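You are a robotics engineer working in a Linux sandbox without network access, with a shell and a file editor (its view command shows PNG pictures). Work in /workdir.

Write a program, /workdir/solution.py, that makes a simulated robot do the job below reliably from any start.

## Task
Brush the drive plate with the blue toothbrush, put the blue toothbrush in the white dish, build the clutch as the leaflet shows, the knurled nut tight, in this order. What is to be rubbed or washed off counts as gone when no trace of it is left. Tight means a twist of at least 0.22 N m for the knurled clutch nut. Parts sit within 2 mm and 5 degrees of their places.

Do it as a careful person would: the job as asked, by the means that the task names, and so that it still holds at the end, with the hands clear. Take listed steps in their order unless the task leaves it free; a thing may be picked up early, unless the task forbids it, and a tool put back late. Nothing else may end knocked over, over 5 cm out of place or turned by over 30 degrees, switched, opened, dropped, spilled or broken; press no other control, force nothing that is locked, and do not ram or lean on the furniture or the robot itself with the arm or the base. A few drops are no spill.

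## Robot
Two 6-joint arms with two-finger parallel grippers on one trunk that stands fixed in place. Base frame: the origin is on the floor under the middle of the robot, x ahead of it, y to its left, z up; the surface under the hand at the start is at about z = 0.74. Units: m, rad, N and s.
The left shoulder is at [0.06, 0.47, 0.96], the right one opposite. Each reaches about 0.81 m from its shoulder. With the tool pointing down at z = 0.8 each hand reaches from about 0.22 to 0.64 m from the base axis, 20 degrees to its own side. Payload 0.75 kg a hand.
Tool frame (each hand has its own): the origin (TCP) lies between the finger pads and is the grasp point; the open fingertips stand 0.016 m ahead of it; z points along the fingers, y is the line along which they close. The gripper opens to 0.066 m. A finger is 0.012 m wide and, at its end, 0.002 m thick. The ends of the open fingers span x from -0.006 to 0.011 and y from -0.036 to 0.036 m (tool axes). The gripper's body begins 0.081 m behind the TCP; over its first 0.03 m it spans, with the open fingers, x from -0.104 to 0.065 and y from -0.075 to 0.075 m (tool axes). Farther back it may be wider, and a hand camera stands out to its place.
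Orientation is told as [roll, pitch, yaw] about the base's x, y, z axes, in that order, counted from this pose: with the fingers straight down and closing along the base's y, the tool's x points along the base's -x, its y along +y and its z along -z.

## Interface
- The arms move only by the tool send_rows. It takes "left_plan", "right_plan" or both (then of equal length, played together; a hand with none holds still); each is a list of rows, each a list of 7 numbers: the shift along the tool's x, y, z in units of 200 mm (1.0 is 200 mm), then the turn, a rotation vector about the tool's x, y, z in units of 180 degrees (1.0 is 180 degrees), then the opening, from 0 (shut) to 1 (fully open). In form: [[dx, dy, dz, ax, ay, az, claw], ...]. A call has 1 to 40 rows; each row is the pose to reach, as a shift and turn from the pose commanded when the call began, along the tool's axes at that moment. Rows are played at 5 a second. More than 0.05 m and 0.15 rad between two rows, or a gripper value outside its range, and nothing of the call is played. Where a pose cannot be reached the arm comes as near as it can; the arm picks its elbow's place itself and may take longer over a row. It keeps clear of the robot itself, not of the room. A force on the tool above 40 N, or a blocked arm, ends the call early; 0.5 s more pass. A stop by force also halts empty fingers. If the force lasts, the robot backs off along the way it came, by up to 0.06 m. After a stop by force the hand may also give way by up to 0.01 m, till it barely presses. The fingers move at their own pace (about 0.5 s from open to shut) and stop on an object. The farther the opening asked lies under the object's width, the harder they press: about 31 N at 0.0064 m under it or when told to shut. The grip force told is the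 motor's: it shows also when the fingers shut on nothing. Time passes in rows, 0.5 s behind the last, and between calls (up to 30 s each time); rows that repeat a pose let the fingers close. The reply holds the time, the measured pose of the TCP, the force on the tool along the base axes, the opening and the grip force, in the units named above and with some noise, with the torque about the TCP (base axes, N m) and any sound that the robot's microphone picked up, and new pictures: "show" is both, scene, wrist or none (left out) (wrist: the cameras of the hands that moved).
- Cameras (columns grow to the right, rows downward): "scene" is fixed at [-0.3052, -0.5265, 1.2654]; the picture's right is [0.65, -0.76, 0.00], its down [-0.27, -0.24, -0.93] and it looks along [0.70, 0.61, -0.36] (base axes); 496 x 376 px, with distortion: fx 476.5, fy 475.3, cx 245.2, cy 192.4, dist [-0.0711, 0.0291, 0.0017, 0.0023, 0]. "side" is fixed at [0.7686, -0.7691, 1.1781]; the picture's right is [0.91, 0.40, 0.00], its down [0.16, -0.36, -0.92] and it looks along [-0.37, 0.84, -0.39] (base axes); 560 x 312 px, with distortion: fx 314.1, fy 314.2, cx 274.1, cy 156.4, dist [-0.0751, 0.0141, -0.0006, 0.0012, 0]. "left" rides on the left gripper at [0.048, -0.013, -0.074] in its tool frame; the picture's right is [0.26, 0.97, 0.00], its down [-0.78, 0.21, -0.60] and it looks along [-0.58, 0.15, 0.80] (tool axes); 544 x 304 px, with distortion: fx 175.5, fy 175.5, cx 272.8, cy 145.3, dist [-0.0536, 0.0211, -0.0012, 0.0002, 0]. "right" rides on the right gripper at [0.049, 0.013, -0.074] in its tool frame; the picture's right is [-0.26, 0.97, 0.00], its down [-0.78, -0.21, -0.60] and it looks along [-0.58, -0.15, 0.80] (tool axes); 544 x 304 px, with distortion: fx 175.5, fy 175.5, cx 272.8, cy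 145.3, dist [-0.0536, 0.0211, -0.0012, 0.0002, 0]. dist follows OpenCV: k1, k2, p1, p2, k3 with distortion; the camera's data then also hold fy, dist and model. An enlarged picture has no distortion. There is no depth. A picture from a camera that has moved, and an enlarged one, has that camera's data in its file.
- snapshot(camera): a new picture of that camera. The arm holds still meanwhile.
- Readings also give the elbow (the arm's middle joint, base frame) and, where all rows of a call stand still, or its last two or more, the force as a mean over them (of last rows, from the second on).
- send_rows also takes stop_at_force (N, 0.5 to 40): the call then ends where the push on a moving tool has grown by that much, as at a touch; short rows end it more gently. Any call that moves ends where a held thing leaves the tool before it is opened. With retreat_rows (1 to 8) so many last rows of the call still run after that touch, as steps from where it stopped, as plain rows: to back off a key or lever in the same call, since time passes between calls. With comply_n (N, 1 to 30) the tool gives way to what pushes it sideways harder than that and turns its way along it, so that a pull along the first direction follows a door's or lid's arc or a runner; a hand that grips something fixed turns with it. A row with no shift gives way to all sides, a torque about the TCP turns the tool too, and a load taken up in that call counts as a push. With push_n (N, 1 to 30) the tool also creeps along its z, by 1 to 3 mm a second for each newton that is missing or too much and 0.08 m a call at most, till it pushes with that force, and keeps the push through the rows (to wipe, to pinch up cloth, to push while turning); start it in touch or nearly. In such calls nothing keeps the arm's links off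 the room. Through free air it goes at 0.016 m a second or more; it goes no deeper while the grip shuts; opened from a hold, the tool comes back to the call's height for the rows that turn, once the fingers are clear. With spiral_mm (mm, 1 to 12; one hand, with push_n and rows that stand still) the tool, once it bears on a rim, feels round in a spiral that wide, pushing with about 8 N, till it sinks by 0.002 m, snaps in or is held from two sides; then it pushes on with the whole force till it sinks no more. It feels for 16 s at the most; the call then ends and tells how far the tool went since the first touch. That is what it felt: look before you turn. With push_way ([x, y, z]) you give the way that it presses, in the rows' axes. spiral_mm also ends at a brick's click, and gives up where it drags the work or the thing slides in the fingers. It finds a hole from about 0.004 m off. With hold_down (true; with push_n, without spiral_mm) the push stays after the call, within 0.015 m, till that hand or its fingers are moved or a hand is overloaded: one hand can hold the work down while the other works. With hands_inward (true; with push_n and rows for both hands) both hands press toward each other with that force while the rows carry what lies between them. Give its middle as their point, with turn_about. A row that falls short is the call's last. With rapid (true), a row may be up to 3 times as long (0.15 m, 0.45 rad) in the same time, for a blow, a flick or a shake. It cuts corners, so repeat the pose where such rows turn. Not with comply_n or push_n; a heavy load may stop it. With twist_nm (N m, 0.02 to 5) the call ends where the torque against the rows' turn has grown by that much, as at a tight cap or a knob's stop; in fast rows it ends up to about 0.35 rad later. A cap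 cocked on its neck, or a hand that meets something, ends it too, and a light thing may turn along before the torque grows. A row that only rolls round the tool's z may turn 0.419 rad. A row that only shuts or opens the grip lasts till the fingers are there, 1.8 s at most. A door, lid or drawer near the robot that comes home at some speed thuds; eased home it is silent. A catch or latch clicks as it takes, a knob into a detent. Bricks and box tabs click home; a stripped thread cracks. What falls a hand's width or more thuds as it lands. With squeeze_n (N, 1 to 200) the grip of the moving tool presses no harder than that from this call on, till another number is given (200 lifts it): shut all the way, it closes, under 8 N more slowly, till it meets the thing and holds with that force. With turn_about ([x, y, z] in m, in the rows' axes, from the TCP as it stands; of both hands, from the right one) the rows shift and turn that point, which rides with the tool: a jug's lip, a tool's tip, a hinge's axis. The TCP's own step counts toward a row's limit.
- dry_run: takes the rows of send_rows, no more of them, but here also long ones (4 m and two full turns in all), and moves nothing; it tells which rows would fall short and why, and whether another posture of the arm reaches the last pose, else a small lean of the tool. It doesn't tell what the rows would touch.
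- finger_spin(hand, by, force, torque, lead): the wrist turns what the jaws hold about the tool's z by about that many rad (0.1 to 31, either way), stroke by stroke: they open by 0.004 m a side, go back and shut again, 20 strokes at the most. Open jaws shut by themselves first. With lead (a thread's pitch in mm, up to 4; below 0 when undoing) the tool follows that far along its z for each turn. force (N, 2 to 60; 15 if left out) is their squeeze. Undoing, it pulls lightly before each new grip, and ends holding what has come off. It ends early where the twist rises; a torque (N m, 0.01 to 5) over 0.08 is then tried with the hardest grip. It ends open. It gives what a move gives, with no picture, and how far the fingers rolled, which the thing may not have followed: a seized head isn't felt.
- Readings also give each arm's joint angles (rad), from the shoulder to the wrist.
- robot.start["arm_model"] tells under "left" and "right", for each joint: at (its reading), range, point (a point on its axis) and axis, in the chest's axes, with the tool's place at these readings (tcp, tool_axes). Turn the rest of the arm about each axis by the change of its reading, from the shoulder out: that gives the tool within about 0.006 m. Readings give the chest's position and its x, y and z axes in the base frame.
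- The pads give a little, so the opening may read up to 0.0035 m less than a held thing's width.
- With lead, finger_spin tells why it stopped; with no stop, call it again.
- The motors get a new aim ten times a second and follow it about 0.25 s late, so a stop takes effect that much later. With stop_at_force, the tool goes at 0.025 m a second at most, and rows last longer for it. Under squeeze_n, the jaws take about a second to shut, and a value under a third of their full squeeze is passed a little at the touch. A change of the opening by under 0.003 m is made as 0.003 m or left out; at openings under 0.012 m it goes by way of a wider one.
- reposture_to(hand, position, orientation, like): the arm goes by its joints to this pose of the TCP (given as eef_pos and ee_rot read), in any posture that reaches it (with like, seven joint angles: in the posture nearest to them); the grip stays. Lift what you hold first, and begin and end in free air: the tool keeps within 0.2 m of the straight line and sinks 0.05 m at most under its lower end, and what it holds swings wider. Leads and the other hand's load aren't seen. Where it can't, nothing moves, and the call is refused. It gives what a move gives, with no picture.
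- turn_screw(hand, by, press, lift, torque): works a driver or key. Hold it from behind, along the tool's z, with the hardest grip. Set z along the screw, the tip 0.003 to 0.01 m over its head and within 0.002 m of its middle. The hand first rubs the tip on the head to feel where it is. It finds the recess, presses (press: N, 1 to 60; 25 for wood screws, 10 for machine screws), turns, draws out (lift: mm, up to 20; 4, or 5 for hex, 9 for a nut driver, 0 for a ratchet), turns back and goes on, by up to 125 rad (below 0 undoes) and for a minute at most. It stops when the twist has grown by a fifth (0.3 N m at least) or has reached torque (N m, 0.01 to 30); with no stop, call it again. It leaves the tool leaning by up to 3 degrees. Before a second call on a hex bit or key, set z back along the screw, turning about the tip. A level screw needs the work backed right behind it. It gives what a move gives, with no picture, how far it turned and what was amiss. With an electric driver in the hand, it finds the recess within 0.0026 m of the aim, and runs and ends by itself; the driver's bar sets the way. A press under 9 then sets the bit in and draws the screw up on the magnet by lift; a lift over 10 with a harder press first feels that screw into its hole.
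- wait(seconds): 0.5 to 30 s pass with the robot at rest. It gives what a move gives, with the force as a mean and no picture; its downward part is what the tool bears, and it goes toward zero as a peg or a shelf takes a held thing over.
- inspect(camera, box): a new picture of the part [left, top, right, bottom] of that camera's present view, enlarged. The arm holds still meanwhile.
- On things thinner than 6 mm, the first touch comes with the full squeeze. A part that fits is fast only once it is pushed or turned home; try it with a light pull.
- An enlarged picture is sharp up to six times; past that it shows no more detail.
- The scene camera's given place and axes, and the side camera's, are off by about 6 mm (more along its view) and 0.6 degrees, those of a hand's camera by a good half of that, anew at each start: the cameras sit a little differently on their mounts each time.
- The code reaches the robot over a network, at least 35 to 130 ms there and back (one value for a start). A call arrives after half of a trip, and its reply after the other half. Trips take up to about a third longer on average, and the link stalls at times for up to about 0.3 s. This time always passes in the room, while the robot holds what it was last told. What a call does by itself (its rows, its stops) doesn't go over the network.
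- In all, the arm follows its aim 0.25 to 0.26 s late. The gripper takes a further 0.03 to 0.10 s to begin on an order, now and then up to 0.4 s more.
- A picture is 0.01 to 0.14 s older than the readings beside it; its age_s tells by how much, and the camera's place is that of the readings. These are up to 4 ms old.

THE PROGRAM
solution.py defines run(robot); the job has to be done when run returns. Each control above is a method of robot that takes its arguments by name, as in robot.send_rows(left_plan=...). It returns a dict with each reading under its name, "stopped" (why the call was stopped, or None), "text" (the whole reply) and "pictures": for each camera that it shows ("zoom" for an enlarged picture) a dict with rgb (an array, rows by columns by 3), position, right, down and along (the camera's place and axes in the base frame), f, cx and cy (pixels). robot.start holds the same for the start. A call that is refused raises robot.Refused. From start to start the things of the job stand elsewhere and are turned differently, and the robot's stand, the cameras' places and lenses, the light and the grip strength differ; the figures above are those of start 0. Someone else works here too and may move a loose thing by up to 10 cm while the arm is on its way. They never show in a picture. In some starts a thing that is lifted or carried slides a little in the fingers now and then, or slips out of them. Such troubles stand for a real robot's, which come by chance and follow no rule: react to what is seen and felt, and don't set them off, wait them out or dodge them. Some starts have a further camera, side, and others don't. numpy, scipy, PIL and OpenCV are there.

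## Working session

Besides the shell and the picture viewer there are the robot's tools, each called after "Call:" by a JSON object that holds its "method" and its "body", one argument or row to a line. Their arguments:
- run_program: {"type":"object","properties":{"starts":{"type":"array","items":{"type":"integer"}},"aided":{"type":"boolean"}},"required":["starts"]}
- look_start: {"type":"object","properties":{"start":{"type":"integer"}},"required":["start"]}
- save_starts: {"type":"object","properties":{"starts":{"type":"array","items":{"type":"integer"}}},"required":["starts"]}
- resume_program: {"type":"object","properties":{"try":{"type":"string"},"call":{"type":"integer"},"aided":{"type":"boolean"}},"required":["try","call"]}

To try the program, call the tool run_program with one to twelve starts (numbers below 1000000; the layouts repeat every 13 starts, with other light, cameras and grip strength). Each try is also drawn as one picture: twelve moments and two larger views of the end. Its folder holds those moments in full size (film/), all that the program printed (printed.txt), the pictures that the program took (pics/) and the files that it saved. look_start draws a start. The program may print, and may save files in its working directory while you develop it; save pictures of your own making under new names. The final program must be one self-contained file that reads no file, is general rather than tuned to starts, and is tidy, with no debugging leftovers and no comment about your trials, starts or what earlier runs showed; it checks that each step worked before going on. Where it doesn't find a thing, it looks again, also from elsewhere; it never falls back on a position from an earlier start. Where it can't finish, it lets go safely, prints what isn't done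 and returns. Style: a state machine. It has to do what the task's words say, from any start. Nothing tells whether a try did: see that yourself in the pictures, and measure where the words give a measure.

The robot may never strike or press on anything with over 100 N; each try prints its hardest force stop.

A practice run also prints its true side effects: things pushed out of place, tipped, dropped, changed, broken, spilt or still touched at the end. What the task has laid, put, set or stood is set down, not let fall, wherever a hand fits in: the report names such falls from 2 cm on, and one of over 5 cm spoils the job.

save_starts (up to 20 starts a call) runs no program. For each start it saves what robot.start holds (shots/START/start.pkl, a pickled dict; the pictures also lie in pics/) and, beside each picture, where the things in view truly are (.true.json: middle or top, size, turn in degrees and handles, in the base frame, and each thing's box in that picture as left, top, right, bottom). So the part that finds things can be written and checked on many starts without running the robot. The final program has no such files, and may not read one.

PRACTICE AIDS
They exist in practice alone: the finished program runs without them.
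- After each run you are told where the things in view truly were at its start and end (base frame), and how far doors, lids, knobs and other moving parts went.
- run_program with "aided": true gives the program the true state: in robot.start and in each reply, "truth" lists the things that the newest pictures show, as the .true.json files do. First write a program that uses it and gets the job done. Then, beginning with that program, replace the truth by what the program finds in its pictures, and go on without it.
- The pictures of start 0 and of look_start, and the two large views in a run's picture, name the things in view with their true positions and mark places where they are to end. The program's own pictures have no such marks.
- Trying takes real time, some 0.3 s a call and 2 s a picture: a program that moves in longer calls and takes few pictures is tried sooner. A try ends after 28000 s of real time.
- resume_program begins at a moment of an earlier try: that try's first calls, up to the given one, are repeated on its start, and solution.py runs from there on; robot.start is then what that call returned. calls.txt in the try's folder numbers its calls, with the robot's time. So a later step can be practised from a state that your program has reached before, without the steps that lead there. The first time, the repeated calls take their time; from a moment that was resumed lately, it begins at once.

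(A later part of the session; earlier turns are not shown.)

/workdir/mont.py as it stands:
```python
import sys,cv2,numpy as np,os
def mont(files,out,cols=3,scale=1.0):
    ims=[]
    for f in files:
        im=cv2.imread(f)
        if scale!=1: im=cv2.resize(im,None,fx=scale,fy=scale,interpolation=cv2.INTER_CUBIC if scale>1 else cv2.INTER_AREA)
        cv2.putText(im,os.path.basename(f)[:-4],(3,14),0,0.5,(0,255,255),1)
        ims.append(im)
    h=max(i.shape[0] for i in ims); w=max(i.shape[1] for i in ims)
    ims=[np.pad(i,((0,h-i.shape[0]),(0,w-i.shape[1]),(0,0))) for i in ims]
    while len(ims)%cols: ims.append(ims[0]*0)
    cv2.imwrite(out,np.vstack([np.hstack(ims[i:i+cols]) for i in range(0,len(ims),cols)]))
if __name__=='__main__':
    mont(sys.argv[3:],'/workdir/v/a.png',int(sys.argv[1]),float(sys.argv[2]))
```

```bash
cd /workdir && cut -c1-190 runs/024_start104/out.txt | grep -v '^$' | head -n 170
```

```text
== calibrate_left t=0 cpu 0 
  10 sight jig 0.36 0.94 339 [-4.   0.9 -3.1  2.5 -1.4 -0.5]  
  11 sight jig 0.39 0.84 294 [-0.4  1.6  0.3  0.2  0.4  0.2]  
  12 sight jig 0.46 0.75 261 [ 0.2 -1.3 -1.  -0.3  0.  -0.1]  
  13 sight jig 0.35 0.78 257 [ 0.3  0.  -0.4 -0.   0.3 -0.1]  
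  14 sight jig 0.43 0.87 294 [ 0.3 -0.1  0.2  0.1 -0.2  0.1]  
  stock True jig(516,213) leafle(717,253) dish(514,-233) toothb(420,-95) disc r(501,585) fricti(501,585) disc r(622,373) fricti(622,373) disc r(595,25) steel (595,25) spring(432,388) drive (
== calibrate_right t=98 cpu 8 
  15 sight drive plate 0.37 0.82 270 [ 0.   5.  -0.9  0.4  0.2 91.1]  T(376,10,17) d[-5 -3 -1] y92/91 t0
  23 sight drive plate 0.30 0.89 307 [  3.  -10.4  -1.3  -1.7   1.3   2.7]  T(376,10,17) d[ 4  1 -1] y92/94 t0
  24 sight drive plate 0.41 0.81 259 [-0.3 -0.7 -0.2 -0.7  0.2 -0.2]  T(376,10,17) d[-4  6  0] y92/93 t0
  25 sight drive plate 0.43 0.83 284 [ 0.4  0.9 -0.1  0.1  0.  -0.1]  T(376,10,17) d[-6  6  0] y92/91 t0
  26 sight drive plate 0.39 0.79 243 [-0.6 -0.7  0.5 -0.2 -0.3  0. ]  T(376,10,17) d[-5  6  1] y92/92 t0
  27 sight drive plate 0.42 0.79 254 [-0.5  0.6 -0.2 -0.   0.1 -0. ]  T(376,10,17) d[-6  5  0] y92/92 t0
  28 sight drive plate 0.43 0.82 276 [-0.   0.2 -0.3  0.4 -0.1 -0. ]  T(376,10,17) d[-5 -3  0] y92/91 t0
== survey t=212 cpu 11 
  stock True jig(519,219) drive (376,11) leafle(720,259) dish(519,-232) toothb(429,-89) disc r(498,591) fricti(498,591) disc r(622,382) fricti(622,382) disc r(603,31) steel (603,31) spring(4
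== take_brush t=212 cpu 16 
  29 sight toothbrush 0.47 0.98 136 [-3.  -0.9  0.6  0.  -0.   0.9]  T(425,-91,15) d[ 1  1 -1] y-1/-1 t177
  grip right t25 h -42 s0.520 w12 
  30 sight toothbrush 0.58 0.96 52 [-1.8  1.2  0.7  0.1 -0.2  0. ]  T(425,-91,15) d[-1  2 -1] y-1/-1 t177
  take [-1.4 -0.2 -0.2] [-4.6 -4.8  1.7] w31.8
  closed [1.4 2.2 0.2] [ 2.1  1.1 -0.2] w11.5
  31 hold toothbrush 0.54 0.85 39 [ 1.6 -0.1 -0.2 -0.3 -0.8  0.2] w11.5 wide 0.81 T(426,-92,44) d[-2  2  0] y-1/-1 t178
== rub t=259 cpu 17 
  32 sight drive plate 0.39 0.69 159 [ 0.2 -0.9 -0.1 -0.3  0.1 -0.8]  T(376,10,17) d[2 1 0] y92/91 t0
  33 hold toothbrush 0.57 0.98 45 [-0.9 -1.   0.2 -0.3  0.2  0.1] w11.5 wide 0.96 T(410,-90,101) d[-1 -2  1] y56/56 t153
  stroke want 18 at 18 r42 half 13 t13 h -61 s0.576
 1.6/9.0 1.6/-0.3 0.8/9.6 0.8/-0.2 -0.0/3.8 -0.8/11.7 -0.8/6.0 -0.8/4.6 -0.8/5.2 -0.8/9.2 -0.8/12.8 -0.8/1.8 -1.6/9.6 -1.6/13.5
== rub t=324 cpu 17 
  34 sight drive plate 0.39 0.75 174 [ 1.7  2.4  0.1 -0.1 -0.6  1.8]  T(373,12,17) d[1 1 0] y94/93 t0
  35 hold toothbrush 0.36 0.30 15 [ 0.3  5.8  0.6 -0.2  0.8 -9.7] w11.1 wide 0.90 T(405,-93,83) d[-3  8 18] y56/46 t167
  stroke want 64 at 63 r42 half 13 t 8 h -40 s0.542
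 1.6/8.4 1.6/12.7 1.6/13.9 1.6/15.4 1.6/12.2 1.6/14.0 1.6/12.4 1.6/13.9 1.6/14.0 1.6/12.9 1.6/12.5 1.6/11.9 1.6/12.3
== rub t=389 cpu 18 
  36 sight drive plate 0.30 0.80 196 [-6.7 -7.4 -0.3 -0.  -0.4  1.5]  T(381,6,17) d[1 0 0] y95/95 t0
  37 hold toothbrush 0.40 0.29 15 [ 1.9  2.5 -1.1 -0.2 -0.5 -5.1] w10.7 wide 0.88 T(402,-91,74) d[-3  3 14] y57/50 t174
  stroke want 108 at 108 r38 half 20 t 5 h   1 s0.523
 1.6/-1.1 0.8/-1.7 -0.0/-1.7 -0.8/-1.2 -1.6/-2.3 -2.4/-0.2 -3.2/-3.7 -4.0/-0.9 -4.8/-2.4 -5.6/-0.3 -6.4/2.5 -7.2/7.5 -7.2/4.7 -7.2/6.8 -7.2/8.5 -7.2/9.8
== rub t=441 cpu 19 
  38 sight drive plate 0.20 0.33 76 [-15.8   3.4  -3.6   0.9   1.9  20.3]  T(380,-15,17) d[ 0  6 -3] y70/115 t0
== search t=446 cpu 20 
  40 sight drive plate 0.34 0.75 163 [-14.9   0.4  -0.3   0.3  -0.2  69.2]  T(380,-15,17) d[1 1 0] y70/69 t0
  41 hold toothbrush 0.50 0.85 41 [-1.6 -0.8 -1.  -0.1 -0.2 -0. ] w10.7 wide 0.87 T(416,-122,73) d[-2  0 11] y54/51 t175
  stroke want 154 at 154 r38 half 20 t 5 h -19 s0.501
 1.6/0.1 0.8/0.0 -0.0/1.3 -0.8/0.5 -1.6/-1.6 -2.4/-1.0 -3.2/1.6 -4.0/-0.5 -4.8/0.5 -5.6/9.1 -5.6/7.4 -5.6/5.8 -5.6/6.0
== rub t=510 cpu 22 
  42 sight drive plate 0.22 0.73 148 [ -5.5  17.9   0.5  -0.1  -0.1 -12.9]  T(361,-13,17) d[2 0 1] y57/56 t0
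  43 hold toothbrush 0.52 0.83 40 [-1.8 -1.3 -0.2 -0.2 -0.1 -0.1] w10.7 wide 0.81 T(404,-123,71) d[-2  0 11] y55/53 t175
  stroke want -162 at -170 r38 half 20 t 5 h -39 s0.494
 1.6/0.3 0.8/-2.2 -0.0/-1.8 -0.8/-1.8 -1.6/-0.9 -2.4/0.7 -3.2/0.5 -4.0/-1.4 -4.8/-0.8 -5.6/-0.8 -6.4/5.3 -6.4/1.4 -7.2/5.7 -7.2/7.9 -7.2/5.6 -7.2/4.3
== rub t=568 cpu 23 
  44 sight drive plate 0.18 0.28 60 [-10.7  12.1   4.9   1.4   0.8   6.5]  T(341,-11,17) d[ 6 -4  5] y61/63 t0
== search t=572 cpu 23 
  46 sight drive plate 0.54 0.81 192 [-0.9 -1.   0.1  0.2 -0.1 60. ]  T(341,-11,17) d[2 0 0] y61/60 t0
  47 hold toothbrush 0.43 0.35 18 [-0.3  3.4  0.8 -0.2  0.2 -5.1] w10.7 wide 0.92 T(374,-117,58) d[-6  2 28] y59/51 t174
  48 sight dish 0.53 1.00 54 [ 0.1 -2.2  0.3  0.  -0.  -1.1]  T(516,-233,4) d[ 4 -1  6] y-61/29 tNone
  place t13 h  -3 s0.548
  49 hold toothbrush 0.54 0.85 40 [-0.2 -1.6  1.  -0.1  0.3  0.5] w10.7 wide 0.85 T(525,-230,25) d[-4 -1  9] y23/21 t165
  set [-0.6 -1.2 -0.9] [-1.  -1.3  2.7] w10.7
== take_brush t=607 cpu 25 
  50 sight toothbrush 0.58 0.97 127 [-2.6 -3.4  4.3 -0.2 -2.9  2.1]  T(522,-236,8) d[-4 -2  5] y24/23 t176
  grip right t24 h  -3 s0.505 w12 
  51 sight toothbrush 0.50 1.00 55 [ 1.5  1.4 -1.9  0.5  0.6  0.1]  T(522,-236,8) d[-3  0  3] y24/23 t176
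  take [-0.8 -0.7 -0.9] [-1.7 -0.6  1. ] w31.4
  take [0.1 0.9 0.3] [-0.4 -0.9  1.7] w31.4
  closed [0.6 0.1 0.3] [-2.7 -1.8 -0.1] w10.7
  52 hold toothbrush 0.63 0.96 45 [-0.8 -0.3 -1.4 -0.2  0.1  0.2] w10.7 wide 1.00 T(521,-238,37) d[-3  0  1] y24/23 t177
== rub t=627 cpu 26 
  53 sight drive plate 0.55 0.82 198 [-0.   0.5 -0.1  0.1 -0.1  0. ]  T(341,-11,17) d[1 0 0] y61/60 t0
  54 hold toothbrush 0.61 0.98 46 [ 0.2 -1.  -1.  -0.1 -0.8 -0. ] w10.7 wide 0.98 T(378,-115,91) d[-1 -2  1] y59/58 t160
== stage_plate t=632 cpu 27 
== shift t=632 cpu 27 
  55 sight drive plate 0.58 0.85 281 [ 0.5 -0.  -0.1  0.4 -0.2  0.8]  T(341,-11,17) d[2 0 0] y61/61 t0
  grip left t 0 h   0 s0.560 w28 
  56 sight drive plate 0.60 0.83 256 [-0.1  0.2 -0.2  0.2 -0.3  0. ]  T(341,-11,17) d[1 0 0] y61/61 t0
  take [0.7 0.3 0.9] [-0.2 -0.1  1.4] w45.9
  take [-0.   1.8 -1.8] [-1.6  3.1  2.1] w45.9
  take [-0.5  0.2 -2.5] [-0.2 -0.4  0.6] w45.9
  take [ 1.  -1.   2.2] [-0.2 -1.7  2.6] w45.9
  take [-1.9 -0.7 -0.3] [ 0.8 -2.3  1.5] w45.9
  closed [-1.3  0.8 -0.4] [-0.1  0.1 -1.7] w30.3
  57 hold drive plate 0.57 0.75 165 [ 0.9  0.1  0.1 -0.1 -0.4  0.6] w30.3 wide 0.75 T(339,-6,37) d[1 0 0] y61/61 t1
  58 hold drive plate 0.59 0.76 169 [ 0.4  0.6 -0.4  0.  -0.1  0.2] w30.3 wide 0.77 T(318,12,34) d[1 1 0] y60/60 t0
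  set [1.  0.1 0.2] [ 0.5 -1.6  0.8] w30.3
== rub t=701 cpu 32 
  59 sight drive plate 0.51 0.79 191 [ 0.6  0.8 -0.1  0.2 -0.1 -0.7]  T(319,10,17) d[2 1 0] y60/59 t0
  60 hold toothbrush 0.55 1.00 47 [-0.1 -1.  -0.5 -0.2 -0.  -0.2] w10.7 wide 1.00 T(358,-89,91) d[-2 -2  1] y61/61 t160
  stroke want -116 at -116 r42 half 16 t 5 h  -0 s0.504
 1.6/7.1 1.6/8.8 1.6/5.2 1.6/4.9 1.6/6.0
== rub t=754 cpu 33 
  61 sight drive plate 0.34 0.75 175 [-1.9  7.7  0.   0.1 -0.1  2.6]  T(312,13,17) d[1 0 0] y63/62 t0
  62 hold toothbrush 0.31 0.24 12 [  2.1   7.   -0.8  -0.1  -0.8 -11.3] w10.7 wide 0.90 T(357,-92,75) d[-5  6 11] y62/50 t170
  stroke want -71 at -72 r42 half 13 t 3 h  21 s0.549
 1.6/0.3 0.8/2.0 -0.0/7.4 -0.0/3.3 -0.8/0.3 -1.6/-1.4 -2.4/10.4 -2.4/5.2 -2.4/1.9 -3.2/0.5 -4.0/-1.3 -4.8/2.1 -5.6/13.9 -5.6/12.5 -5.6/5.0 -5.6/2.6 -6.4/4.2 -6.4/13.4 -6.4/3.1
== rub t=824 cpu 34 
  63 sight drive plate 0.50 0.84 201 [-0.7 -1.3 -0.2  0.2 -0.1 -6. ]  T(313,11,17) d[1 1 0] y57/56 t0
  64 hold toothbrush 0.49 0.90 45 [-0.  -1.1 -2.8 -0.1 -2.  -0. ] w10.7 wide 0.90 T(352,-90,69) d[-2 -1  9] y63/61 t177
  stroke want -26 at -26 r42 half 20 t 1 h  61 s0.581
 1.6/-2.6 0.8/-3.8 -0.0/-1.3 -0.8/-2.6 -1.6/12.4 -1.6/0.7 -2.4/-3.5 -3.2/-2.0 -4.0/0.9 -4.8/1.6 -5.6/10.6 -5.6/1.3 -6.4/0.5 -7.2/2.7 -8.0/2.8 -8.8/18.1 -8.8/2.4 -9.6/7.6 -9.6/8.2 -9.6/16.5 -
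== inspect_plate t=896 cpu 35 
  65 sight drive plate 0.44 0.81 184 [-0.3 -4.7 -0.1  0.2 -0.  -6.7]  T(316,9,17) d[2 0 0] y50/49 t0
  66 sight drive plate 0.54 0.72 167 [-0.1  0.   0.6  0.2  0.1  0.1]  T(316,9,17) d[2 0 1] y50/49 t0
  tint  12 nan nan  11  10   9   8   8   7   5   5   8  10  12  12  12
  67 sight drive plate 0.51 0.71 174 [-0.7  0.2 -0.4 -0.1 -0.  -0.1]  T(316,9,17) d[ 1 -1  0] y50/49 t0
  tint nan nan  14  13 nan  11 nan  10   9  10  12  13  13  13  13  13
  68 sight drive plate 0.62 0.82 245 [ 0.8  0.1  0.5 -0.1  0.2  0.1]  T(316,9,17) d[2 0 1] y50/49 t0
  tint   1  -0   2   1   1   1   1  -1  -2  -3  -3  -4  -4  -1   1   0
== stow t=916 cpu 36 
  69 sight dish 0.57 1.00 55 [ 0.1 -0.   0.2  0.  -0.  -0.1]  T(516,-233,4) d[ 4 -1  6] y-61/29 tNone
  place t15 h   3 s0.540
  70 hold toothbrush 0.50 0.88 42 [-4.1 -0.7 -0.5 -0.2 -0.4 -0.1] w10.7 wide 0.89 T(521,-233,24) d[-5 -1  9] y31/29 t166
  set [-2.  -1.2 -0.9] [-1.8 -0.5  2.4] w10.7
  71 sight toothbrush 0.49 0.99 132 [-3.5 -2.3  3.5 -0.3 -2.7  1.4]  T(521,-236,8) d[-4 -2  4] y31/30 t176
  72 sight dish 0.63 1.00 109 [-3.4  2.1 -0.1  0.  -0.  -0.1]  T(516,-233,4) d[ 0 -1  6] y-61/29 tNone
== clear_jig t=937 cpu 37 
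== take_part t=937 cpu 38 friction disc
  cost 0.1  73 sight friction disc 0.45 0.97 257 [ 0.8 -1.1  1.1 -0.5 -0.2 -3.2]  T(624,383,16) d[-1 -1  1] y-93/-3 t0
  74 sight disc rest 0.32 0.72 51 [-21.9   1.3  -0.   -0.    0.   -3.1]  
  cost 0.1  grip left t10 h  10 s0.543 w24 
  75 sight friction disc 0.49 0.94 190 [-0.2 -0.1 -0.1  0.1  0.3  0.2]  T(624,383,16) d[-1 -1  0] y-93/-3 t0
  take [ 0.7 -1.2  0.7] [ 1.1 -0.7  1.2] w35.9
  closed [ 0.5 -1.   0.5] [-0.9 -0.1  3. ] w23.3
  76 hold friction disc 0.47 0.98 163 [ 0.5  0.   0.1  0.2 -0.  -0.6] w23.3 wide 0.98 T(620,383,38) d[ 0 -1  0] y-94/-3 t1
== fit_part t=972 cpu 40 friction disc
  place t10 h -11 s0.483
  77 hold friction disc 0.51 0.92 154 [-0.4  0.2 -0.4  0.   0.1 -0. ] w23.3 wide 0.92 T(521,223,113) d[ 0 -1  0] y-135/-45 t0
  78 hold friction disc 0.49 0.91 153 [-0.6  0.5 -0.3  0.  -0.   0.1] w23.3 wide 0.90 T(519,221,63) d[ 0 -1  0] y-135/-45 t5
  79 sight jig 0.36 0.82 91 [-0.1 -0.3  0.9 -0.   0.1 -0.4]  
  disc [0.06 0.3  0.17] yaw -0.1 dip 5.0 [ 1.8 -1.   0.9]
== check_seat t=999 cpu 41 
  80 sight friction disc 0.45 0.88 159 [ 0.8 -0.1  0.2  0.   0.5  0.3]  T(520,220,48) d[ 0 -1  0] y-135/-45 t0
== take_part t=999 cpu 41 steel disc
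  cost 2.6  81 sight steel disc 0.57 0.92 289 [ 0.3 -0.3 -0.3  0.   0.  22.8]  T(602,32,15) d[1 0 0] y-97/23 t0
  82 sight disc rest 0.27 0.63 59 [-1.9  0.1 -0.4  0.  -0.  -1.3]  
  cost 3.1  grip left t40 h  29 s0.568 w23 
  83 sight steel disc 0.45 0.91 207 [ 0.7 -0.1  0.5 -0.1 -0.2  0.1]  T(602,32,15) d[2 0 0] y-97/23 t0
  take [0.2 0.1 1.3] [-4.5  4.5  2.1] w35.2
  take [-0.1 -0.4  0.9] [-2.6  1.8  1.4] w35.2
  take [1.7 1.2 0.2] [-4.1  5.4  2.2] w35.2
  take [-0.8  0.3 -1.4] [-5.3  5.3  2.2] w35.2
  take [-0.3 -1.6  0.6] [-3.4  3.4  2.6] w35.2
  closed [ 0.3 -1.6  1.1] [-5.5  4.9  0.9] w22.2
  84 hold steel disc 0.38 0.94 177 [ 0.3  0.1  0.7 -0.1 -0.5 -0.1] w22.2 wide 0.93 T(597,36,30) d[2 0 0] y-97/23 t2
== fit_part t=1026 cpu 43 steel disc
  place t40 h  89 s0.499
  85 hold steel disc 0.18 0.75 140 [  0.3  -0.1  -2.7   3.   -1.5 -12.3] w22.2 wide 0.74 T(520,219,109) d[1 0 0] y-31/78 t3
  86 hold steel disc 0.34 0.77 140 [ 0.4 -0.5 -0.2 -0.  -0.  -0.3] w22.2 wide 0.86 T(519,219,64) d[1 1 1] y-18/90 t5
  87 sight jig 0.31 0.80 74 [ 1.3  0.3  1.3  0.2 -0.4 -0.2]  
  disc [1.45 0.07 1.7 ] yaw 0.2 dip 5.0 [ 0.8 -0.5  2.2]
  disc [ 0.84 -0.39  1.35] yaw 0.5 dip 5.0 [-0.3 -0.5  2. ]
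  disc [ 0.61 -0.54  1.83] yaw -0.0 dip 5.0 [ 0.2 -2.   2.1]
  disc [-0.07  0.97  0.9 ] yaw 0.2 dip 5.0 [-1.4  1.6  2.9]
  disc [-0.84 -0.06  1.19] yaw 0.3 dip 5.0 [-4.   2.4  3.5]
  disc [ 0.3  -0.51  1.25] yaw 0.2 dip 5.0 [-0.7  1.1  1.6]
== check_seat t=1062 cpu 44 
  88 sight steel disc 0.37 0.76 105 [-0.3 -0.3  4.4 -0.4 -0.4  2.2]  T(520,219,56) d[1 0 0] y-18/92 t0
  89 sight steel disc 0.35 0.78 207 [-1.   0.1  4.2  0.2  0.1 -0.5]  T(520,219,56) d[ 1 -1  0] y-18/90 t0
  90 sight steel disc 0.31 0.79 203 [-1.1 -0.2  4.2  0.2 -0.2 -0.6]  T(520,219,56) d[ 1 -1  0] y-18/89 t0
Trouble: the steel disc does not sit in its place.
== recover t=1071 cpu 45 
== take_part t=1072 cpu 45 steel disc
  cost 2.7  91 sight steel disc 0.59 0.98 257 [ 0.1  0.2  0.1 -0.5  0.6 12.7]  T(520,219,56) d[ 1 -1  0] y-18/102 t0
  cost 2.5  grip left t18 h  15 s0.475 w20 flush
  92 sight steel disc 0.45 0.89 196 [-0.1 -0.   0.1  0.1 -0.5 -0. ]  T(520,219,56) d[ 1 -1  0] y-18/102 t0
  take [ 0.  -1.3  1.5] [-0.8  1.  10.8] w32.2
  closed [2.2 1.8 0.5] [ 1.3 -0.7  5.5] w0.0
Trouble: the fingers missed the steel disc.
== recover t=1090 cpu 46 
== take_part t=1092 cpu 46 steel disc
```

View /workdir/runs/024_start104/film.png

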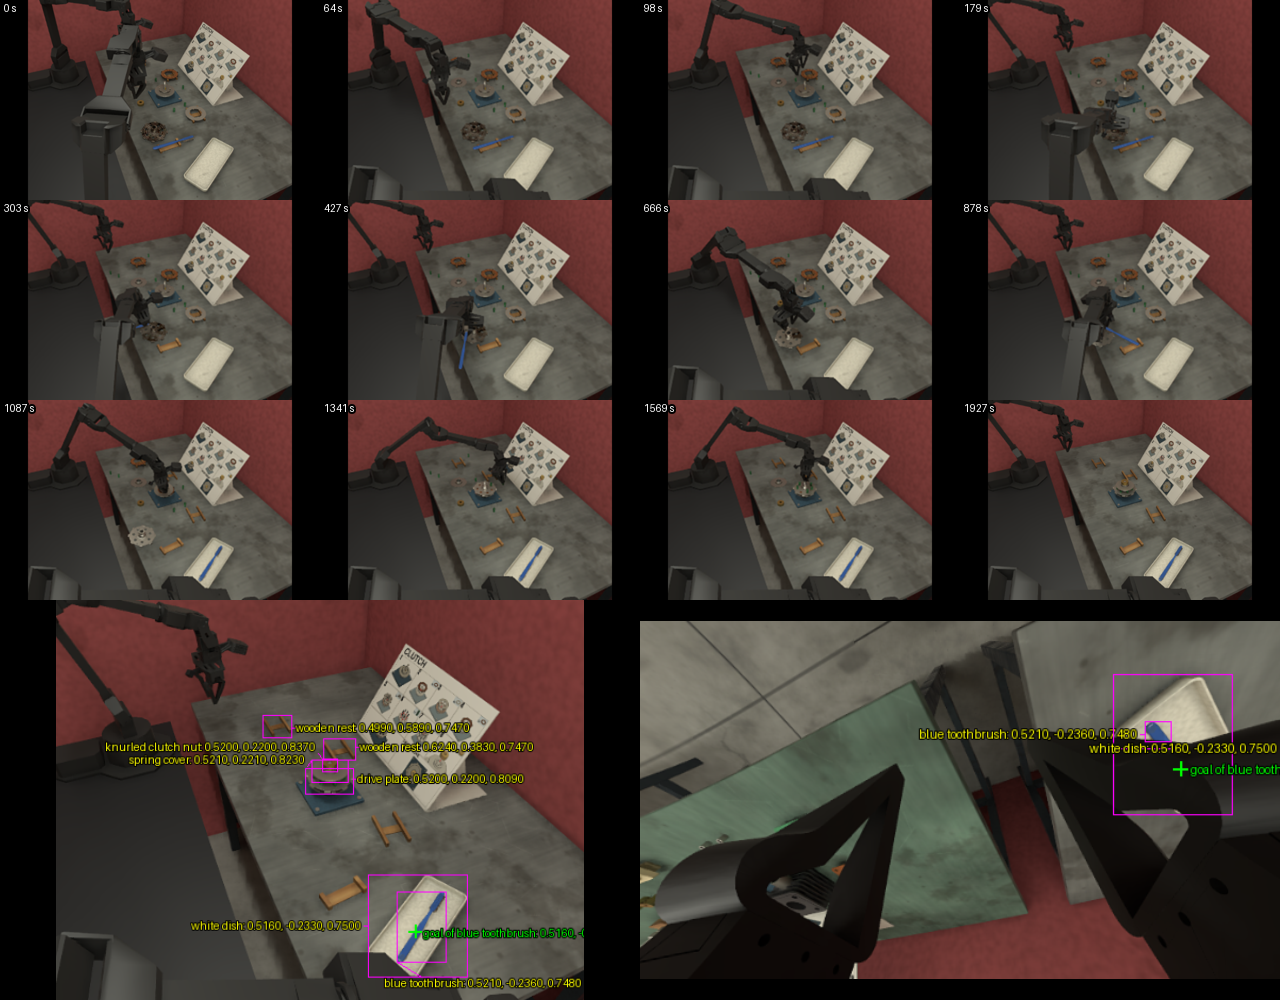

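```bash
cd /workdir && cut -c1-170 runs/024_start104/out.txt | grep -v '^$' | tail -n +171 | sed -E 's/ +/ /g; s/\[ /[/g' | awk 'NR<=60 || /Trouble|==|turn|peck|settle|TEXT/' | head -n 190
```

```text
 cost 2.8 93 sight steel disc 0.21 0.77 185 [-2.3 9.4 0.2 0.7 -0. 2.4] T(512,215,56) d[0 -1 0] y-2/105 t0
 cost 2.2 grip left t 1 h 18 s0.538 w20 flush
 94 sight steel disc 0.51 0.83 182 [0.2 -0.3 -0.2 -0.6 -0. 0.9] T(512,215,56) d[0 -1 0] y-2/106 t0
 take [0.1 1.1 1. ] [-1.4 0.8 10.3] w32.2
 closed [4.5 5.4 0.8] [0.5 0.5 11.1] w17.0
 95 hold steel disc 0.50 0.91 170 [-0.3 0.2 -0.7 -1.5 0.9 15.3] w17.0 wide 0.91 T(508,219,78) d[1 -1 0] y0/120 t0
== fit_part t=1108 cpu 47 steel disc
 place t 2 h -11 s0.529
 96 hold steel disc 0.42 0.85 155 [0.5 0.1 -0.1 0.1 -0.1 -0.1] w17.0 wide 0.85 T(520,222,109) d[1 -1 0] y-30/90 t0
 97 hold steel disc 0.45 0.84 154 [0.2 0.1 -0.2 0.1 -0.1 -0.2] w17.0 wide 0.84 T(520,221,63) d[1 -2 0] y-30/90 t3
 98 sight jig 0.35 0.77 78 [0. -0.5 -0.9 -0.4 0.4 -0.1] 
 disc [0.03 -0.15 0.11] yaw 0.0 dip 3.2 [1.6 -0.7 4.3]
== check_seat t=1127 cpu 49 
 99 sight steel disc 0.49 0.89 161 [0.4 0.1 -0.2 0. 0. 0. ] T(520,220,51) d[1 -1 0] y-30/90 t0
== take_part t=1127 cpu 49 friction disc
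 cost 0.3 100 sight friction disc 0.44 0.97 253 [1.2 0.3 -0.4 -0.6 -0.3 2.6] T(500,594,16) d[-1 -2 -1] y-87/3 t0
 101 sight disc rest 0.29 0.57 51 [-21.7 3.7 -0.1 0. 0. -8.6] 
 cost 0.2 grip left t10 h -39 s0.455 w19 
 102 sight friction disc 0.47 0.83 145 [0.4 -0.1 -0.1 -0.5 0. 0.2] T(500,594,16) d[0 -2 -1] y-87/3 t0
 take [-0.6 1.1 0.1] [0.8 -0.1 1.5] w31.1
 closed [0.1 0.3 -0.3] [0.3 -0.6 2.4] w17.0
 103 hold friction disc 0.33 0.92 132 [-1.3 1.5 0. 0.1 -0.4 -5.2] w17.0 wide 0.91 T(496,594,45) d[0 -2 0] y-93/-3 t1
== fit_part t=1152 cpu 51 friction disc
 place t10 h 7 s0.490
 TEXT stopped in row 5 (left hand): the held thing left the tool; the commanded pose is now the measured one
Trouble: the friction disc slipped out of the hand.
== recover t=1155 cpu 51 
== take_part t=1158 cpu 51 friction disc
 cost 2.1 104 sight friction disc 0.10 0.23 54 [-26.3 26. 4.5 7.8 1.6 -15.1] T(503,584,16) d[-9 -16 -10] y-93/-18 t0
== search t=1160 cpu 51 
 106 sight friction disc 0.46 0.98 254 [-0.6 -0. 0.2 -0.5 0. -2.8] T(503,584,16) d[0 -2 0] y-93/-3 t0
 107 sight disc rest 0.34 0.70 74 [6.1 5.3 0.2 -0. 0. 1.8] 
 cost 0.3 grip left t 0 h 1 s0.458 w19 
 108 sight friction disc 0.49 0.84 148 [0.1 0. -0. -0.3 0.2 -0.2] T(503,584,16) d[1 -1 0] y-93/-3 t0
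 take [0. -0.6 -0.2] [-0.3 0. 0.9] w31.1
 closed [-0.1 -0.7 -0.5] [-0.4 -0.3 1.3] w17.8
 109 hold friction disc 0.49 0.96 132 [1.5 1.2 0.3 0.5 -0. 2.8] w17.8 wide 0.96 T(503,584,45) d[0 -1 0] y-90/1 t1
== fit_part t=1185 cpu 53 friction disc
 place t 1 h -1 s0.529
 110 hold friction disc 0.49 0.89 124 [-0.4 0.1 -0.4 -0. -0.3 -0.1] w17.8 wide 0.83 T(520,223,109) d[1 -1 0] y-135/-45 t1
 111 hold friction disc 0.49 0.91 124 [-0.5 -0.1 0. 0. 0.3 0.1] w17.8 wide 0.87 T(520,220,66) d[1 -1 1] y-135/-45 t3
 112 sight jig 0.30 0.72 55 [0. -0.3 -0.4 -0. -0.3 -0.2] 
 disc [0.41 -1.08 0.3 ] yaw 0.1 dip 4.0 [0.1 -1.5 6.2]
 disc [-0.28 0.54 0.43] yaw -0.1 dip 4.0 [-0.4 0.7 5.8]
 disc [-0.29 -0.42 0.5 ] yaw -0.1 dip 4.0 [1.4 -0.5 7.7]
== check_seat t=1216 cpu 54 
 113 sight friction disc 0.49 0.86 171 [-0.3 0.1 -0.1 0.5 -0.8 -0.4] T(520,220,53) d[1 -1 0] y-135/-45 t0
== take_part t=1216 cpu 54 drive plate
 cost 0.6 114 sight drive plate 0.64 0.87 283 [-1.7 -1.3 -0. 0.2 -0.2 0.6] T(316,9,17) d[2 -2 1] y50/50 t0
 cost 0.6 grip left t 0 h 80 s0.530 w28 
 115 sight drive plate 0.65 0.86 273 [-0.3 -0.2 -0.1 0.1 -0. 0. ] T(316,9,17) d[2 -2 0] y50/50 t0
 take [0.1 0.3 -0.2] [-0.8 -0.5 1.9] w46.6
 closed [0.1 0.3 -0.7] [0.1 -0.7 3.1] w30.3
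 116 hold drive plate 0.60 0.82 190 [0.1 -0. -0. -0.1 0.1 0. ] w30.3 wide 0.82 T(314,14,40) d[1 -2 0] y50/50 t1
== fit_part t=1238 cpu 56 drive plate
 place t 0 h -91 s0.528
 117 hold drive plate 0.51 0.81 190 [-0.6 0.1 -0.9 0.1 -0.4 4.6] w30.0 wide 0.83 T(518,218,122) d[0 0 0] y-85/-86 t1
 118 hold drive plate 0.57 0.83 198 [-0.8 0.2 -0.4 0.1 0.1 0.1] w30.0 wide 0.83 T(521,220,124) d[1 0 0] y-90/-90 t0
 119 sight jig 0.35 0.58 11 [0.3 -0.2 0.9 0. 0. -0.1] 
 peck [0.5 0.3 -6. ] [0. 0. 0.] [0. 0. 0.] [1. 0.1 -1.3] w30.0
 peck [0.2 0.2 -4.1] [0. 0. 0.] [0. 0. 0.] [-0.2 -0.7 0.2] w30.0
 settle [0.4 -0.2 0.2] [-0.6 0.1 4.1] w30.0
== check_seat t=1268 cpu 57 
== take_part t=1268 cpu 57 spring
== fit_part t=1294 cpu 59 spring
 peck [0.5 -0.6 -2.7] [0. 0. 0.] [0. 0. 0.] [-1. 0.7 5.9] w10.4
 settle [0.6 -0.6 1.1] [-0.3 0.1 6.2] w10.4
== check_seat t=1318 cpu 60 
== take_part t=1318 cpu 60 spring
== fit_part t=1341 cpu 62 spring
 peck [0.9 -0.4 -3.1] [0. 0. 0.] [0. 0. 0.] [0.4 -0.2 4. ] w10.4
 settle [1.1 -0.4 0.6] [-0.7 0. 6.1] w10.4
== check_seat t=1370 cpu 62 
== take_part t=1370 cpu 62 spring
== fit_part t=1396 cpu 64 spring
 peck [0.5 -0.4 -3.2] [0. 0. 0.] [0. 0. 0.] [1.1 0.9 2. ] w10.4
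 settle [0.8 -0.4 0.4] [-0.5 -0.1 5.5] w10.4
== check_seat t=1419 cpu 65 
== take_part t=1419 cpu 65 spring
== fit_part t=1453 cpu 66 spring
 peck [0.3 -0.1 -3.5] [0. 0. 0.] [0. 0. 0.] [1.4 -0.5 4.4] w10.4
 settle [0.4 -0.1 0.2] [2.1 -1. 8.3] w10.4
== check_seat t=1482 cpu 67 
== take_part t=1482 cpu 67 spring
== fit_part t=1503 cpu 69 spring
 peck [1. 0.2 -3.6] [0. 0. 0.] [0. 0. 0.] [1.1 -0.6 8.1] w10.4
 settle [1. 0.2 0.2] [-0.5 -0.8 9.1] w10.4
== check_seat t=1530 cpu 69 
== take_part t=1530 cpu 69 spring
== fit_part t=1554 cpu 71 spring
 peck [0. 0. -3.6] [0. 0. 0.] [0. 0. 0.] [-1. -1.1 3.5] w10.4
 settle [0.2 -0. 0.1] [0.7 -0.2 6.2] w10.4
== check_seat t=1578 cpu 71 
== take_part t=1578 cpu 71 spring
== fit_part t=1604 cpu 72 spring
 peck [-0.1 0.1 -3.8] [0. 0. 0.] [0. 0. 0.] [2.2 -0.7 4.5] w10.4
 settle [-0.1 0. 0. ] [-0.3 1. 6.3] w10.4
== check_seat t=1634 cpu 73 
== take_part t=1634 cpu 73 spring cover
== fit_part t=1652 cpu 74 spring cover
 peck [0.5 0.4 -5.4] [0. 0. 0.] [0. 0. 0.] [0. 0.3 1.5] w38.1
 settle [1.3 -0.1 0.3] [1.8 -1.3 6.6] w38.1
== check_seat t=1681 cpu 75 
== take_part t=1681 cpu 75 knurled nut
== fit_part t=1699 cpu 76 knurled nut
 peck [0.5 -1. -0.1] [0. 0. 0.] [0. 0. 0.] [-2.5 1.7 8.2] w32.6
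 peck [-0.1 -0.3 -5. ] [0. 0.2 0. ] [-0.2 0.5 0. ] [3.3 -1.5 6.7] w32.6
 settle [-0.1 -0.4 -0. ] [-6.8 3.7 1.3] w32.6
== check_seat t=1732 cpu 76 
== tighten t=1732 cpu 76 
 turns tilt 0 range 270
 turn 267.6 0.0 260.0 [0.2 -0.2 -0. ] [-50. 130. 50.] [4.9 -2.7 2. ] w32.6
 turn 267.8 267.6 260.0 [-0.8 -0.5 -1.1] [-350. -60. 10.] [0.4 -0.1 -1.4] w32.6
 turn 268.0 535.5 260.0 [-1.4 -0.5 0.2] [320. 320. 80.] [5.1 -3.5 1.9] w32.6
 turn 267.9 803.4 260.0 [-0.8 -0.5 -0.2] [310. -40. 50.] [4.1 -2.9 1.7] w32.6
 turn 268.3 1071.3 260.0 [0.3 0.1 0.6] [420. -120. 40.] [4.7 -2.8 -2.1] w32.6
 turn 268.0 1339.6 260.0 [-1.4 -0.6 -0.1] [-380. -310. 10.] [-3.2 1.3 -1.8] w32.6
 turn 268.3 1607.7 260.0 [-0.4 -0.1 -0.4] [520. 110. 50.] [4.9 -3.3 1.9] w32.6
 TEXT stopped in row 15 (left hand): the torque grew by the amount asked; the commanded pose is now the measured one
 turn 254.0 1876.0 260.0 [-0. 0.4 0.2] [-140. 20. -240.] [1.1 0.6 1. ] w32.6
 TEXT stopped in row 21 (left hand): the torque grew by the amount asked; the commanded pose is now the measured one
 turn 31.1 2130.0 360.0 [-0.8 -0.9 0.4] [-30. 250. -80.] [2.8 -1.3 0.5] w32.6
== finish t=1916 cpu 78 
```

```bash
cd /workdir && cut -c1-250 runs/024_start105/out.txt | grep -v '^$' | sed -E 's/ +/ /g; s/\[ /[/g' | head -n 60
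```

```text
== calibrate_left t=0 cpu 0 
 10 sight jig 0.41 0.91 320 [-4. -2.7 -0.4 -1.1 1. -0. ] 
 11 sight jig 0.40 0.88 308 [0.3 1.4 -0.2 -0. -0. 0.2] 
 12 sight jig 0.44 0.88 294 [-0.5 -1.2 -0.3 0.1 0.1 -0.2] 
 13 sight jig 0.37 0.84 264 [0.8 1.4 0.5 0.3 -0.1 0.3] 
 14 sight jig 0.40 0.89 286 [-0. -0.1 0.3 0.2 0.1 0.1] 
 stock False jig(625,77) leafle(793,144) toothb(513,-236) disc r(661,433) fricti(661,433) disc r(717,220) fricti(717,220) disc r(705,-137) steel (705,-137) spring(549,249) drive (475,-92) knurle(456,310) spring(640,325) spring(525,162) spring(456,97
== calibrate_right t=93 cpu 8 
 15 sight drive plate 0.32 0.80 240 [-6.6 3.6 -2.3 0.3 0.2 88.4] T(462,-95,17) d[7 6 -2] y88/88 t0
 23 sight drive plate 0.36 0.87 267 [1.4 18.7 12.7 3.5 -3.2 -2.5] T(462,-95,17) d[-11 7 12] y88/85 t0
 24 sight drive plate 0.27 0.76 233 [-6.4 0.3 0.5 -0.5 0.5 0.1] T(462,-95,17) d[6 -16 1] y88/86 t0
 25 sight drive plate 0.34 0.82 272 [7.2 -1.1 1.1 0.1 -0.5 -0. ] T(462,-95,17) d[11 -6 1] y88/85 t0
 26 sight drive plate 0.24 0.80 239 [-2.3 6.4 -1.1 1. -0.7 0.7] T(462,-95,17) d[3 -10 0] y88/85 t0
 27 sight drive plate 0.39 0.79 251 [1.3 -1. 0.8 0.2 0. -0.1] T(462,-95,17) d[7 -7 1] y88/86 t0
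 28 sight drive plate 0.44 0.79 248 [0.1 -0.1 0.2 0.2 -0. -0.1] T(462,-95,17) d[7 6 0] y88/88 t0
== survey t=205 cpu 11 
 stock True jig(620,70) drive (462,-94) leafle(789,135) dish(592,-349) toothb(498,-242) disc r(658,426) fricti(658,426) disc r(714,211) fricti(714,211) disc r(696,-146) steel (696,-146) spring(546,243) knurle(453,306) spring(451,93) spring(522,154) 
== take_brush t=205 cpu 16 
 29 sight toothbrush 0.56 1.00 135 [1.4 -1.4 0.5 -0. -0.1 1.6] T(496,-244,15) d[4 0 -1] y8/8 t177
 grip right t18 h -17 s0.507 w12 
 30 sight toothbrush 0.52 0.94 48 [-4.8 1.7 0.9 0. -0.1 -0.1] T(496,-244,15) d[-1 1 -1] y8/8 t177
 take [-0.4 0.5 0.6] [0.6 0.3 1.4] w31.9
 closed [-0.8 -0.1 -0.8] [1.6 0.2 -0.4] w0.0
Trouble: the fingers missed the toothbrush.
== recover t=248 cpu 16 
== take_brush t=249 cpu 16 
 31 sight toothbrush 0.60 1.00 135 [3.6 -1.6 0.4 -0. -0. 0.1] T(496,-244,15) d[2 0 0] y8/8 t177
 grip right t18 h -17 s0.506 w12 
 32 sight toothbrush 0.55 0.96 49 [-3.7 1.7 0.4 0. -0. -0. ] T(496,-244,15) d[-2 1 0] y8/8 t177
 take [-0.9 0.3 -0.6] [-1. 0.3 1.2] w31.9
 closed [-0.5 1.2 -0.5] [2.1 1.2 0.3] w0.0
Trouble: the fingers missed the toothbrush.
== recover t=269 cpu 16 
== take_brush t=271 cpu 16 
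 33 sight toothbrush 0.59 1.00 135 [3.3 -1.7 0.4 -0. -0. 0. ] T(496,-244,15) d[2 0 1] y8/8 t177
 grip right t18 h -17 s0.505 w12 
 34 sight toothbrush 0.55 1.00 51 [-3.6 1.9 -0. 0. 0. -0.1] T(496,-244,15) d[-2 2 1] y8/8 t177
 take [-0.1 -0.2 0.4] [-0.2 0.2 1.6] w31.9
 closed [0.1 0.3 0.5] [0.9 0.2 1.1] w0.0
Trouble: the fingers missed the toothbrush.
== recover t=288 cpu 17 
== take_brush t=290 cpu 17 
 35 sight toothbrush 0.59 1.00 135 [3.3 -2.2 0.3 -0. -0. 0.1] T(496,-244,15) d[2 0 1] y8/8 t177
 grip right t18 h -17 s0.505 w12 
 36 sight toothbrush 0.54 1.00 51 [-3.6 2.2 -0. 0. 0. -0.1] T(496,-244,15) d[-2 1 1] y8/8 t177
 take [1.2 0.2 -0.3] [1.1 0.5 1.6] w31.9
 closed [-0.8 -0.9 -2.3] [2. 0.1 -1.1] w0.0
Trouble: the fingers missed the toothbrush.
== recover t=308 cpu 17 
== take_brush t=309 cpu 17 
 37 sight toothbrush 0.60 1.00 135 [3.4 -1.9 0.3 -0. -0. 0.1] T(496,-244,15) d[1 0 1] y8/8 t177
 grip right t18 h -17 s0.505 w12 
 38 sight toothbrush 0.56 0.94 50 [-3.3 1.7 -0. -0. 0. -0. ] T(496,-244,15) d[-2 1 1] y8/8 t177
 take [0.4 -0. 0.1] [0.3 -0.6 2.5] w31.9
 closed [-0. -0.3 -0.1] [0.2 0.7 0.5] w0.0
Trouble: the fingers missed the toothbrush.
== recover t=327 cpu 17 
== take_brush t=329 cpu 17 
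 39 sight toothbrush 0.59 1.00 135 [3.2 -1.7 0.3 -0. -0. 0.1] T(496,-244,15) d[1 0 1] y8/8 t177
 grip right t18 h -17 s0.505 w12 
```

```bash
cd /workdir && cat > lg.sh <<'EOF'
# lg.sh RUN_START [awk filter]
cut -c1-${W:-170} runs/$1/out.txt | grep -v '^$' | sed -E 's/ +/ /g; s/\[ /[/g; s/\[0\. 0\. 0\.\] //g; s/-0\. /0 /g; s/([^0-9])0\./\1./g'
EOF
sh lg.sh 024_start111 | awk '/==|Trouble|TEXT|turn|tint|stroke|^ [0-9.-]+\/|closed|grip|hold tooth|set /' | awk 'NR>2' | grep -v -E 'check_seat' | head -n 150; python3 mont.py 2 1 runs/024_start105/d029* runs/024_start105/d030* runs/024_start104/d030* runs/024_start104/d031*
```

```text
== survey t=216 cpu 11 
== take_brush t=216 cpu 15 
 grip right t18 h -33 s.476 w12 
 closed [.4 .2 .1] [2.5 1. .8] w10.9
 31 hold toothbrush .60 .92 44 [-.4 .6 .8 -.3 .2 0 ] w10.9 wide .94 T(438,-199,43) d[-5 3 0] y-2/-1 t177
== rub t=270 cpu 16 
 33 hold toothbrush .57 .98 47 [.2 .6 0 0 .3 . ] w10.9 wide .98 T(395,-157,84) d[-4 1 1] y54/55 t159
 stroke want 18 at 18 r42 half 13 t 7 h -61 s.502
 1.6/9.4 1.6/14.1 1.6/15.0 1.6/15.6 1.6/15.2 1.6/15.4 1.6/16.0 1.6/17.2 1.6/16.9 1.6/17.1 1.6/18.0 1.6/17.0 1.6/16.5
== rub t=345 cpu 17 
 35 hold toothbrush .28 .25 13 [2.3 -10. 1.7 . 1.1 15.5] w11.2 wide .61 T(397,-151,92) d[2 -7 -14] y54/71 t145
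 stroke want 64 at 63 r42 half 16 t12 h -4 s.441
 1.6/10.9 1.6/16.1 1.6/13.8 1.6/16.8 1.6/14.2 1.6/16.2 1.6/14.3 1.6/15.8 1.6/15.7 1.6/15.6 1.6/15.0 1.6/18.9
== rub t=415 cpu 18 
 37 hold toothbrush .32 .23 11 [2.9 11.8 1. .1 .7 -15.4] w11.2 wide .27 T(393,-159,73) d[-7 13 23] y54/43 t166
 stroke want 108 at 108 r38 half 20 t12 h -4 s.429
 1.6/14.1 1.6/15.6 1.6/12.8 1.6/21.5 1.6/20.3 1.6/17.1 1.6/18.5 1.6/16.5 1.6/14.1
== rub t=474 cpu 19 
 39 hold toothbrush .33 .24 12 [3.6 12.5 -.3 -.1 -.1 -17.2] w11.2 wide .31 T(391,-159,72) d[-7 13 21] y54/41 t166
 stroke want 154 at 153 r38 half 20 t12 h -4 s.434
 1.6/15.0 1.6/20.1 1.6/15.0 1.6/17.9 1.6/18.6 1.6/14.2 1.6/14.2 1.6/15.2 1.6/19.0 1.6/12.7
== rub t=537 cpu 20 
 41 hold toothbrush .36 .24 12 [2.8 12.1 . .1 .2 -15.7] w11.2 wide .33 T(382,-155,73) d[-7 13 24] y55/44 t167
 stroke want -162 at -162 r42 half 13 t12 h 36 s.476
 1.6/11.5 1.6/15.3 1.6/15.2 1.6/17.0 1.6/15.8 1.6/18.2 1.6/16.8 1.6/16.9 1.6/16.2 1.6/16.2 1.6/16.8 1.6/16.4 1.6/17.0
== rub t=611 cpu 22 
 43 hold toothbrush .37 .21 10 [3.1 11.7 -.1 .1 .3 -15.5] w11.2 wide .38 T(386,-157,75) d[-6 13 22] y55/44 t166
 stroke want -116 at -117 r42 half 16 t12 h 56 s.521
 1.6/14.2 1.6/17.6 1.6/17.0 1.6/16.7 1.6/16.6 1.6/16.4 1.6/16.2 1.6/15.4 1.6/16.4 1.6/15.4 1.6/15.9 1.6/16.9 1.6/16.8
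== rub t=683 cpu 23 
 45 hold toothbrush .26 .24 12 [2.6 12. .1 0 .3 -15.1] w11.2 wide .29 T(386,-156,72) d[-6 13 24] y55/44 t168
 stroke want -71 at -72 r46 half 20 t12 h 56 s.541
 1.6/16.8 1.6/21.3 1.6/21.9 1.6/20.8 1.6/18.5 1.6/20.4 1.6/23.5 1.6/16.7 1.6/20.0 1.6/19.2 1.6/19.4 1.6/24.8 1.6/19.6
== rub t=755 cpu 24 
 47 hold toothbrush .40 .32 16 [2.6 11.5 .2 -.1 .2 -14.9] w11.2 wide .31 T(386,-158,69) d[-6 13 23] y55/44 t167
 stroke want -26 at -27 r46 half 13 t12 h 76 s.549
 1.6/10.0 1.6/16.3 1.6/15.9 1.6/15.9 1.6/16.7 1.6/16.5 1.6/16.3 1.6/17.0 1.6/17.7 1.6/16.2 1.6/16.8 1.6/16.4 1.6/17.2
== inspect_plate t=828 cpu 25 
 tint 18 17 14 12 nan nan nan 9 12 14 13 14 15 16 nan nan
 tint 19 18 nan 13 10 10 11 14 14 14 13 13 13 nan nan 25
 tint 14 12 8 7 4 0 -0 -0 0 -1 -3 -0 0 3 16 16
== rub t=848 cpu 25 
 53 hold toothbrush .34 .22 11 [2.6 12.6 -.2 .1 .2 -15.8] w11.2 wide .29 T(390,-159,77) d[-8 13 23] y54/43 t168
 stroke want 18 at 18 r42 half 13 t12 h -65 s.496
 TEXT stops so far: 1 | stopped in row 3 (right hand): the arm was blocked; the commanded pose is now the measured one
Trouble: the right arm was stopped.
== recover t=867 cpu 26 
 TEXT stops so far: 1
 54 hold toothbrush .23 .31 15 [-3.1 7.4 -5. -.7 -2.6 -12.6] w11.2 wide .48 T(266,-33,34) d[-21 11 18] y-5/-15 t175
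== rub t=870 cpu 27 
 TEXT stops so far: 1
 56 hold toothbrush .29 .32 16 [1. 13.1 -.9 -.1 -.6 -16.2] w10.9 wide .37 T(338,-113,48) d[-15 1 33] y60/48 t168
 stroke want 18 at 18 r42 half 13 t12 h -65 s.487
 TEXT stops so far: 1
 TEXT stops so far: 1
 TEXT stops so far: 1
 TEXT stops so far: 1
 TEXT stops so far: 1
 TEXT stops so far: 1
 1.6/5.8 TEXT stops so far: 1
 1.6/10.4 TEXT stops so far: 1
 1.6/10.0 TEXT stops so far: 1
 1.6/9.5 TEXT stops so far: 1
 1.6/10.3 TEXT stops so far: 1
 1.6/9.8 TEXT stops so far: 1
 1.6/9.4 TEXT stops so far: 1
 1.6/9.4 TEXT stops so far: 1
== rub t=923 cpu 28 
 TEXT stops so far: 1
 58 hold toothbrush .19 .23 9 [1.3 17.4 -.4 -.1 -.2 -14.2] w11.2 wide .02 T(414,-181,57) d[-19 6 37] y49/40 t177
 stroke want -26 at -35 r46 half 16 t12 h 76 s.548
 TEXT stops so far: 1
 TEXT stops so far: 1
 TEXT stops so far: 1
 TEXT stops so far: 1
 TEXT stops so far: 1
 TEXT stops so far: 1
 1.6/13.9 TEXT stops so far: 1
 1.6/18.2 TEXT stops so far: 1
 1.6/17.4 TEXT stops so far: 1
 1.6/18.2 TEXT stops so far: 1
 1.6/17.4 TEXT stops so far: 1
 1.6/19.1 TEXT stops so far: 1
 1.6/19.8 TEXT stops so far: 1
 1.6/19.8 TEXT stops so far: 1
 1.6/20.2 TEXT stops so far: 1
 1.6/18.6 TEXT stops so far: 1
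 1.6/18.5 TEXT stops so far: 1
 1.6/18.7 TEXT stops so far: 1
 1.6/16.8 TEXT stops so far: 1
== inspect_plate t=996 cpu 29 
 TEXT stops so far: 1
 TEXT stops so far: 1
 tint 16 15 nan nan nan nan nan 10 12 13 13 13 13 14 nan nan
 TEXT stops so far: 1
 tint 16 16 nan 13 10 10 12 14 14 14 14 14 14 nan nan 14
 TEXT stops so far: 1
 tint 11 10 8 7 2 -0 -1 -2 -2 -3 -6 -1 0 2 3 5
== stow t=1016 cpu 30 
 TEXT stops so far: 1
 TEXT stops so far: 1
 TEXT stops so far: 1
 64 hold toothbrush .30 .54 24 [1.9 3.7 .7 . .6 -2.4] w11.5 wide .42 T(424,-317,24) d[18 3 8] y179/-177 t176
 TEXT stops so far: 1
 TEXT stops so far: 1
 TEXT stops so far: 1
 TEXT stops so far: 1
 TEXT stops so far: 1
 set [1.7 -.8 6.1] [-8.2 -6.1 29.7] w11.2
 TEXT stops so far: 1
 TEXT stops so far: 1
 TEXT stops so far: 1
 TEXT stops so far: 1
 TEXT stops so far: 1
== clear_jig t=1054 cpu 31 
== take_part t=1054 cpu 31 friction disc
 cost .1 TEXT stops so far: 1
 TEXT stops so far: 1
 TEXT stops so far: 1
 cost .1 grip left t10 h 15 s.513 w24 
 TEXT stops so far: 1
 TEXT stops so far: 1
 TEXT stops so far: 1
 TEXT stops so far: 1
 TEXT stops so far: 1
 TEXT stops so far: 1
 TEXT stops so far: 1
 closed [.3 -1. -.6] [1.8 -.6 2.4] w23.2
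 TEXT stops so far: 1
== fit_part t=1093 cpu 33 friction disc
 TEXT stops so far: 1
 TEXT stops so far: 1
 TEXT stops so far: 1
 TEXT stops so far: 1
 TEXT stops so far: 1
 TEXT stops so far: 1
 TEXT stops so far: 1
 TEXT stops so far: 1
 TEXT stops so far: 1
 TEXT stops so far: 1
 TEXT stops so far: 1
== take_part t=1121 cpu 34 steel disc
 cost inf cost inf== shift t=1121 cpu 34 
 TEXT stops so far: 1
 TEXT stops so far: 1
 TEXT stops so far: 1
 TEXT stops so far: 1
 grip right t10 h -27 s.570 w23 
 TEXT stops so far: 1
 TEXT stops so far: 1
```

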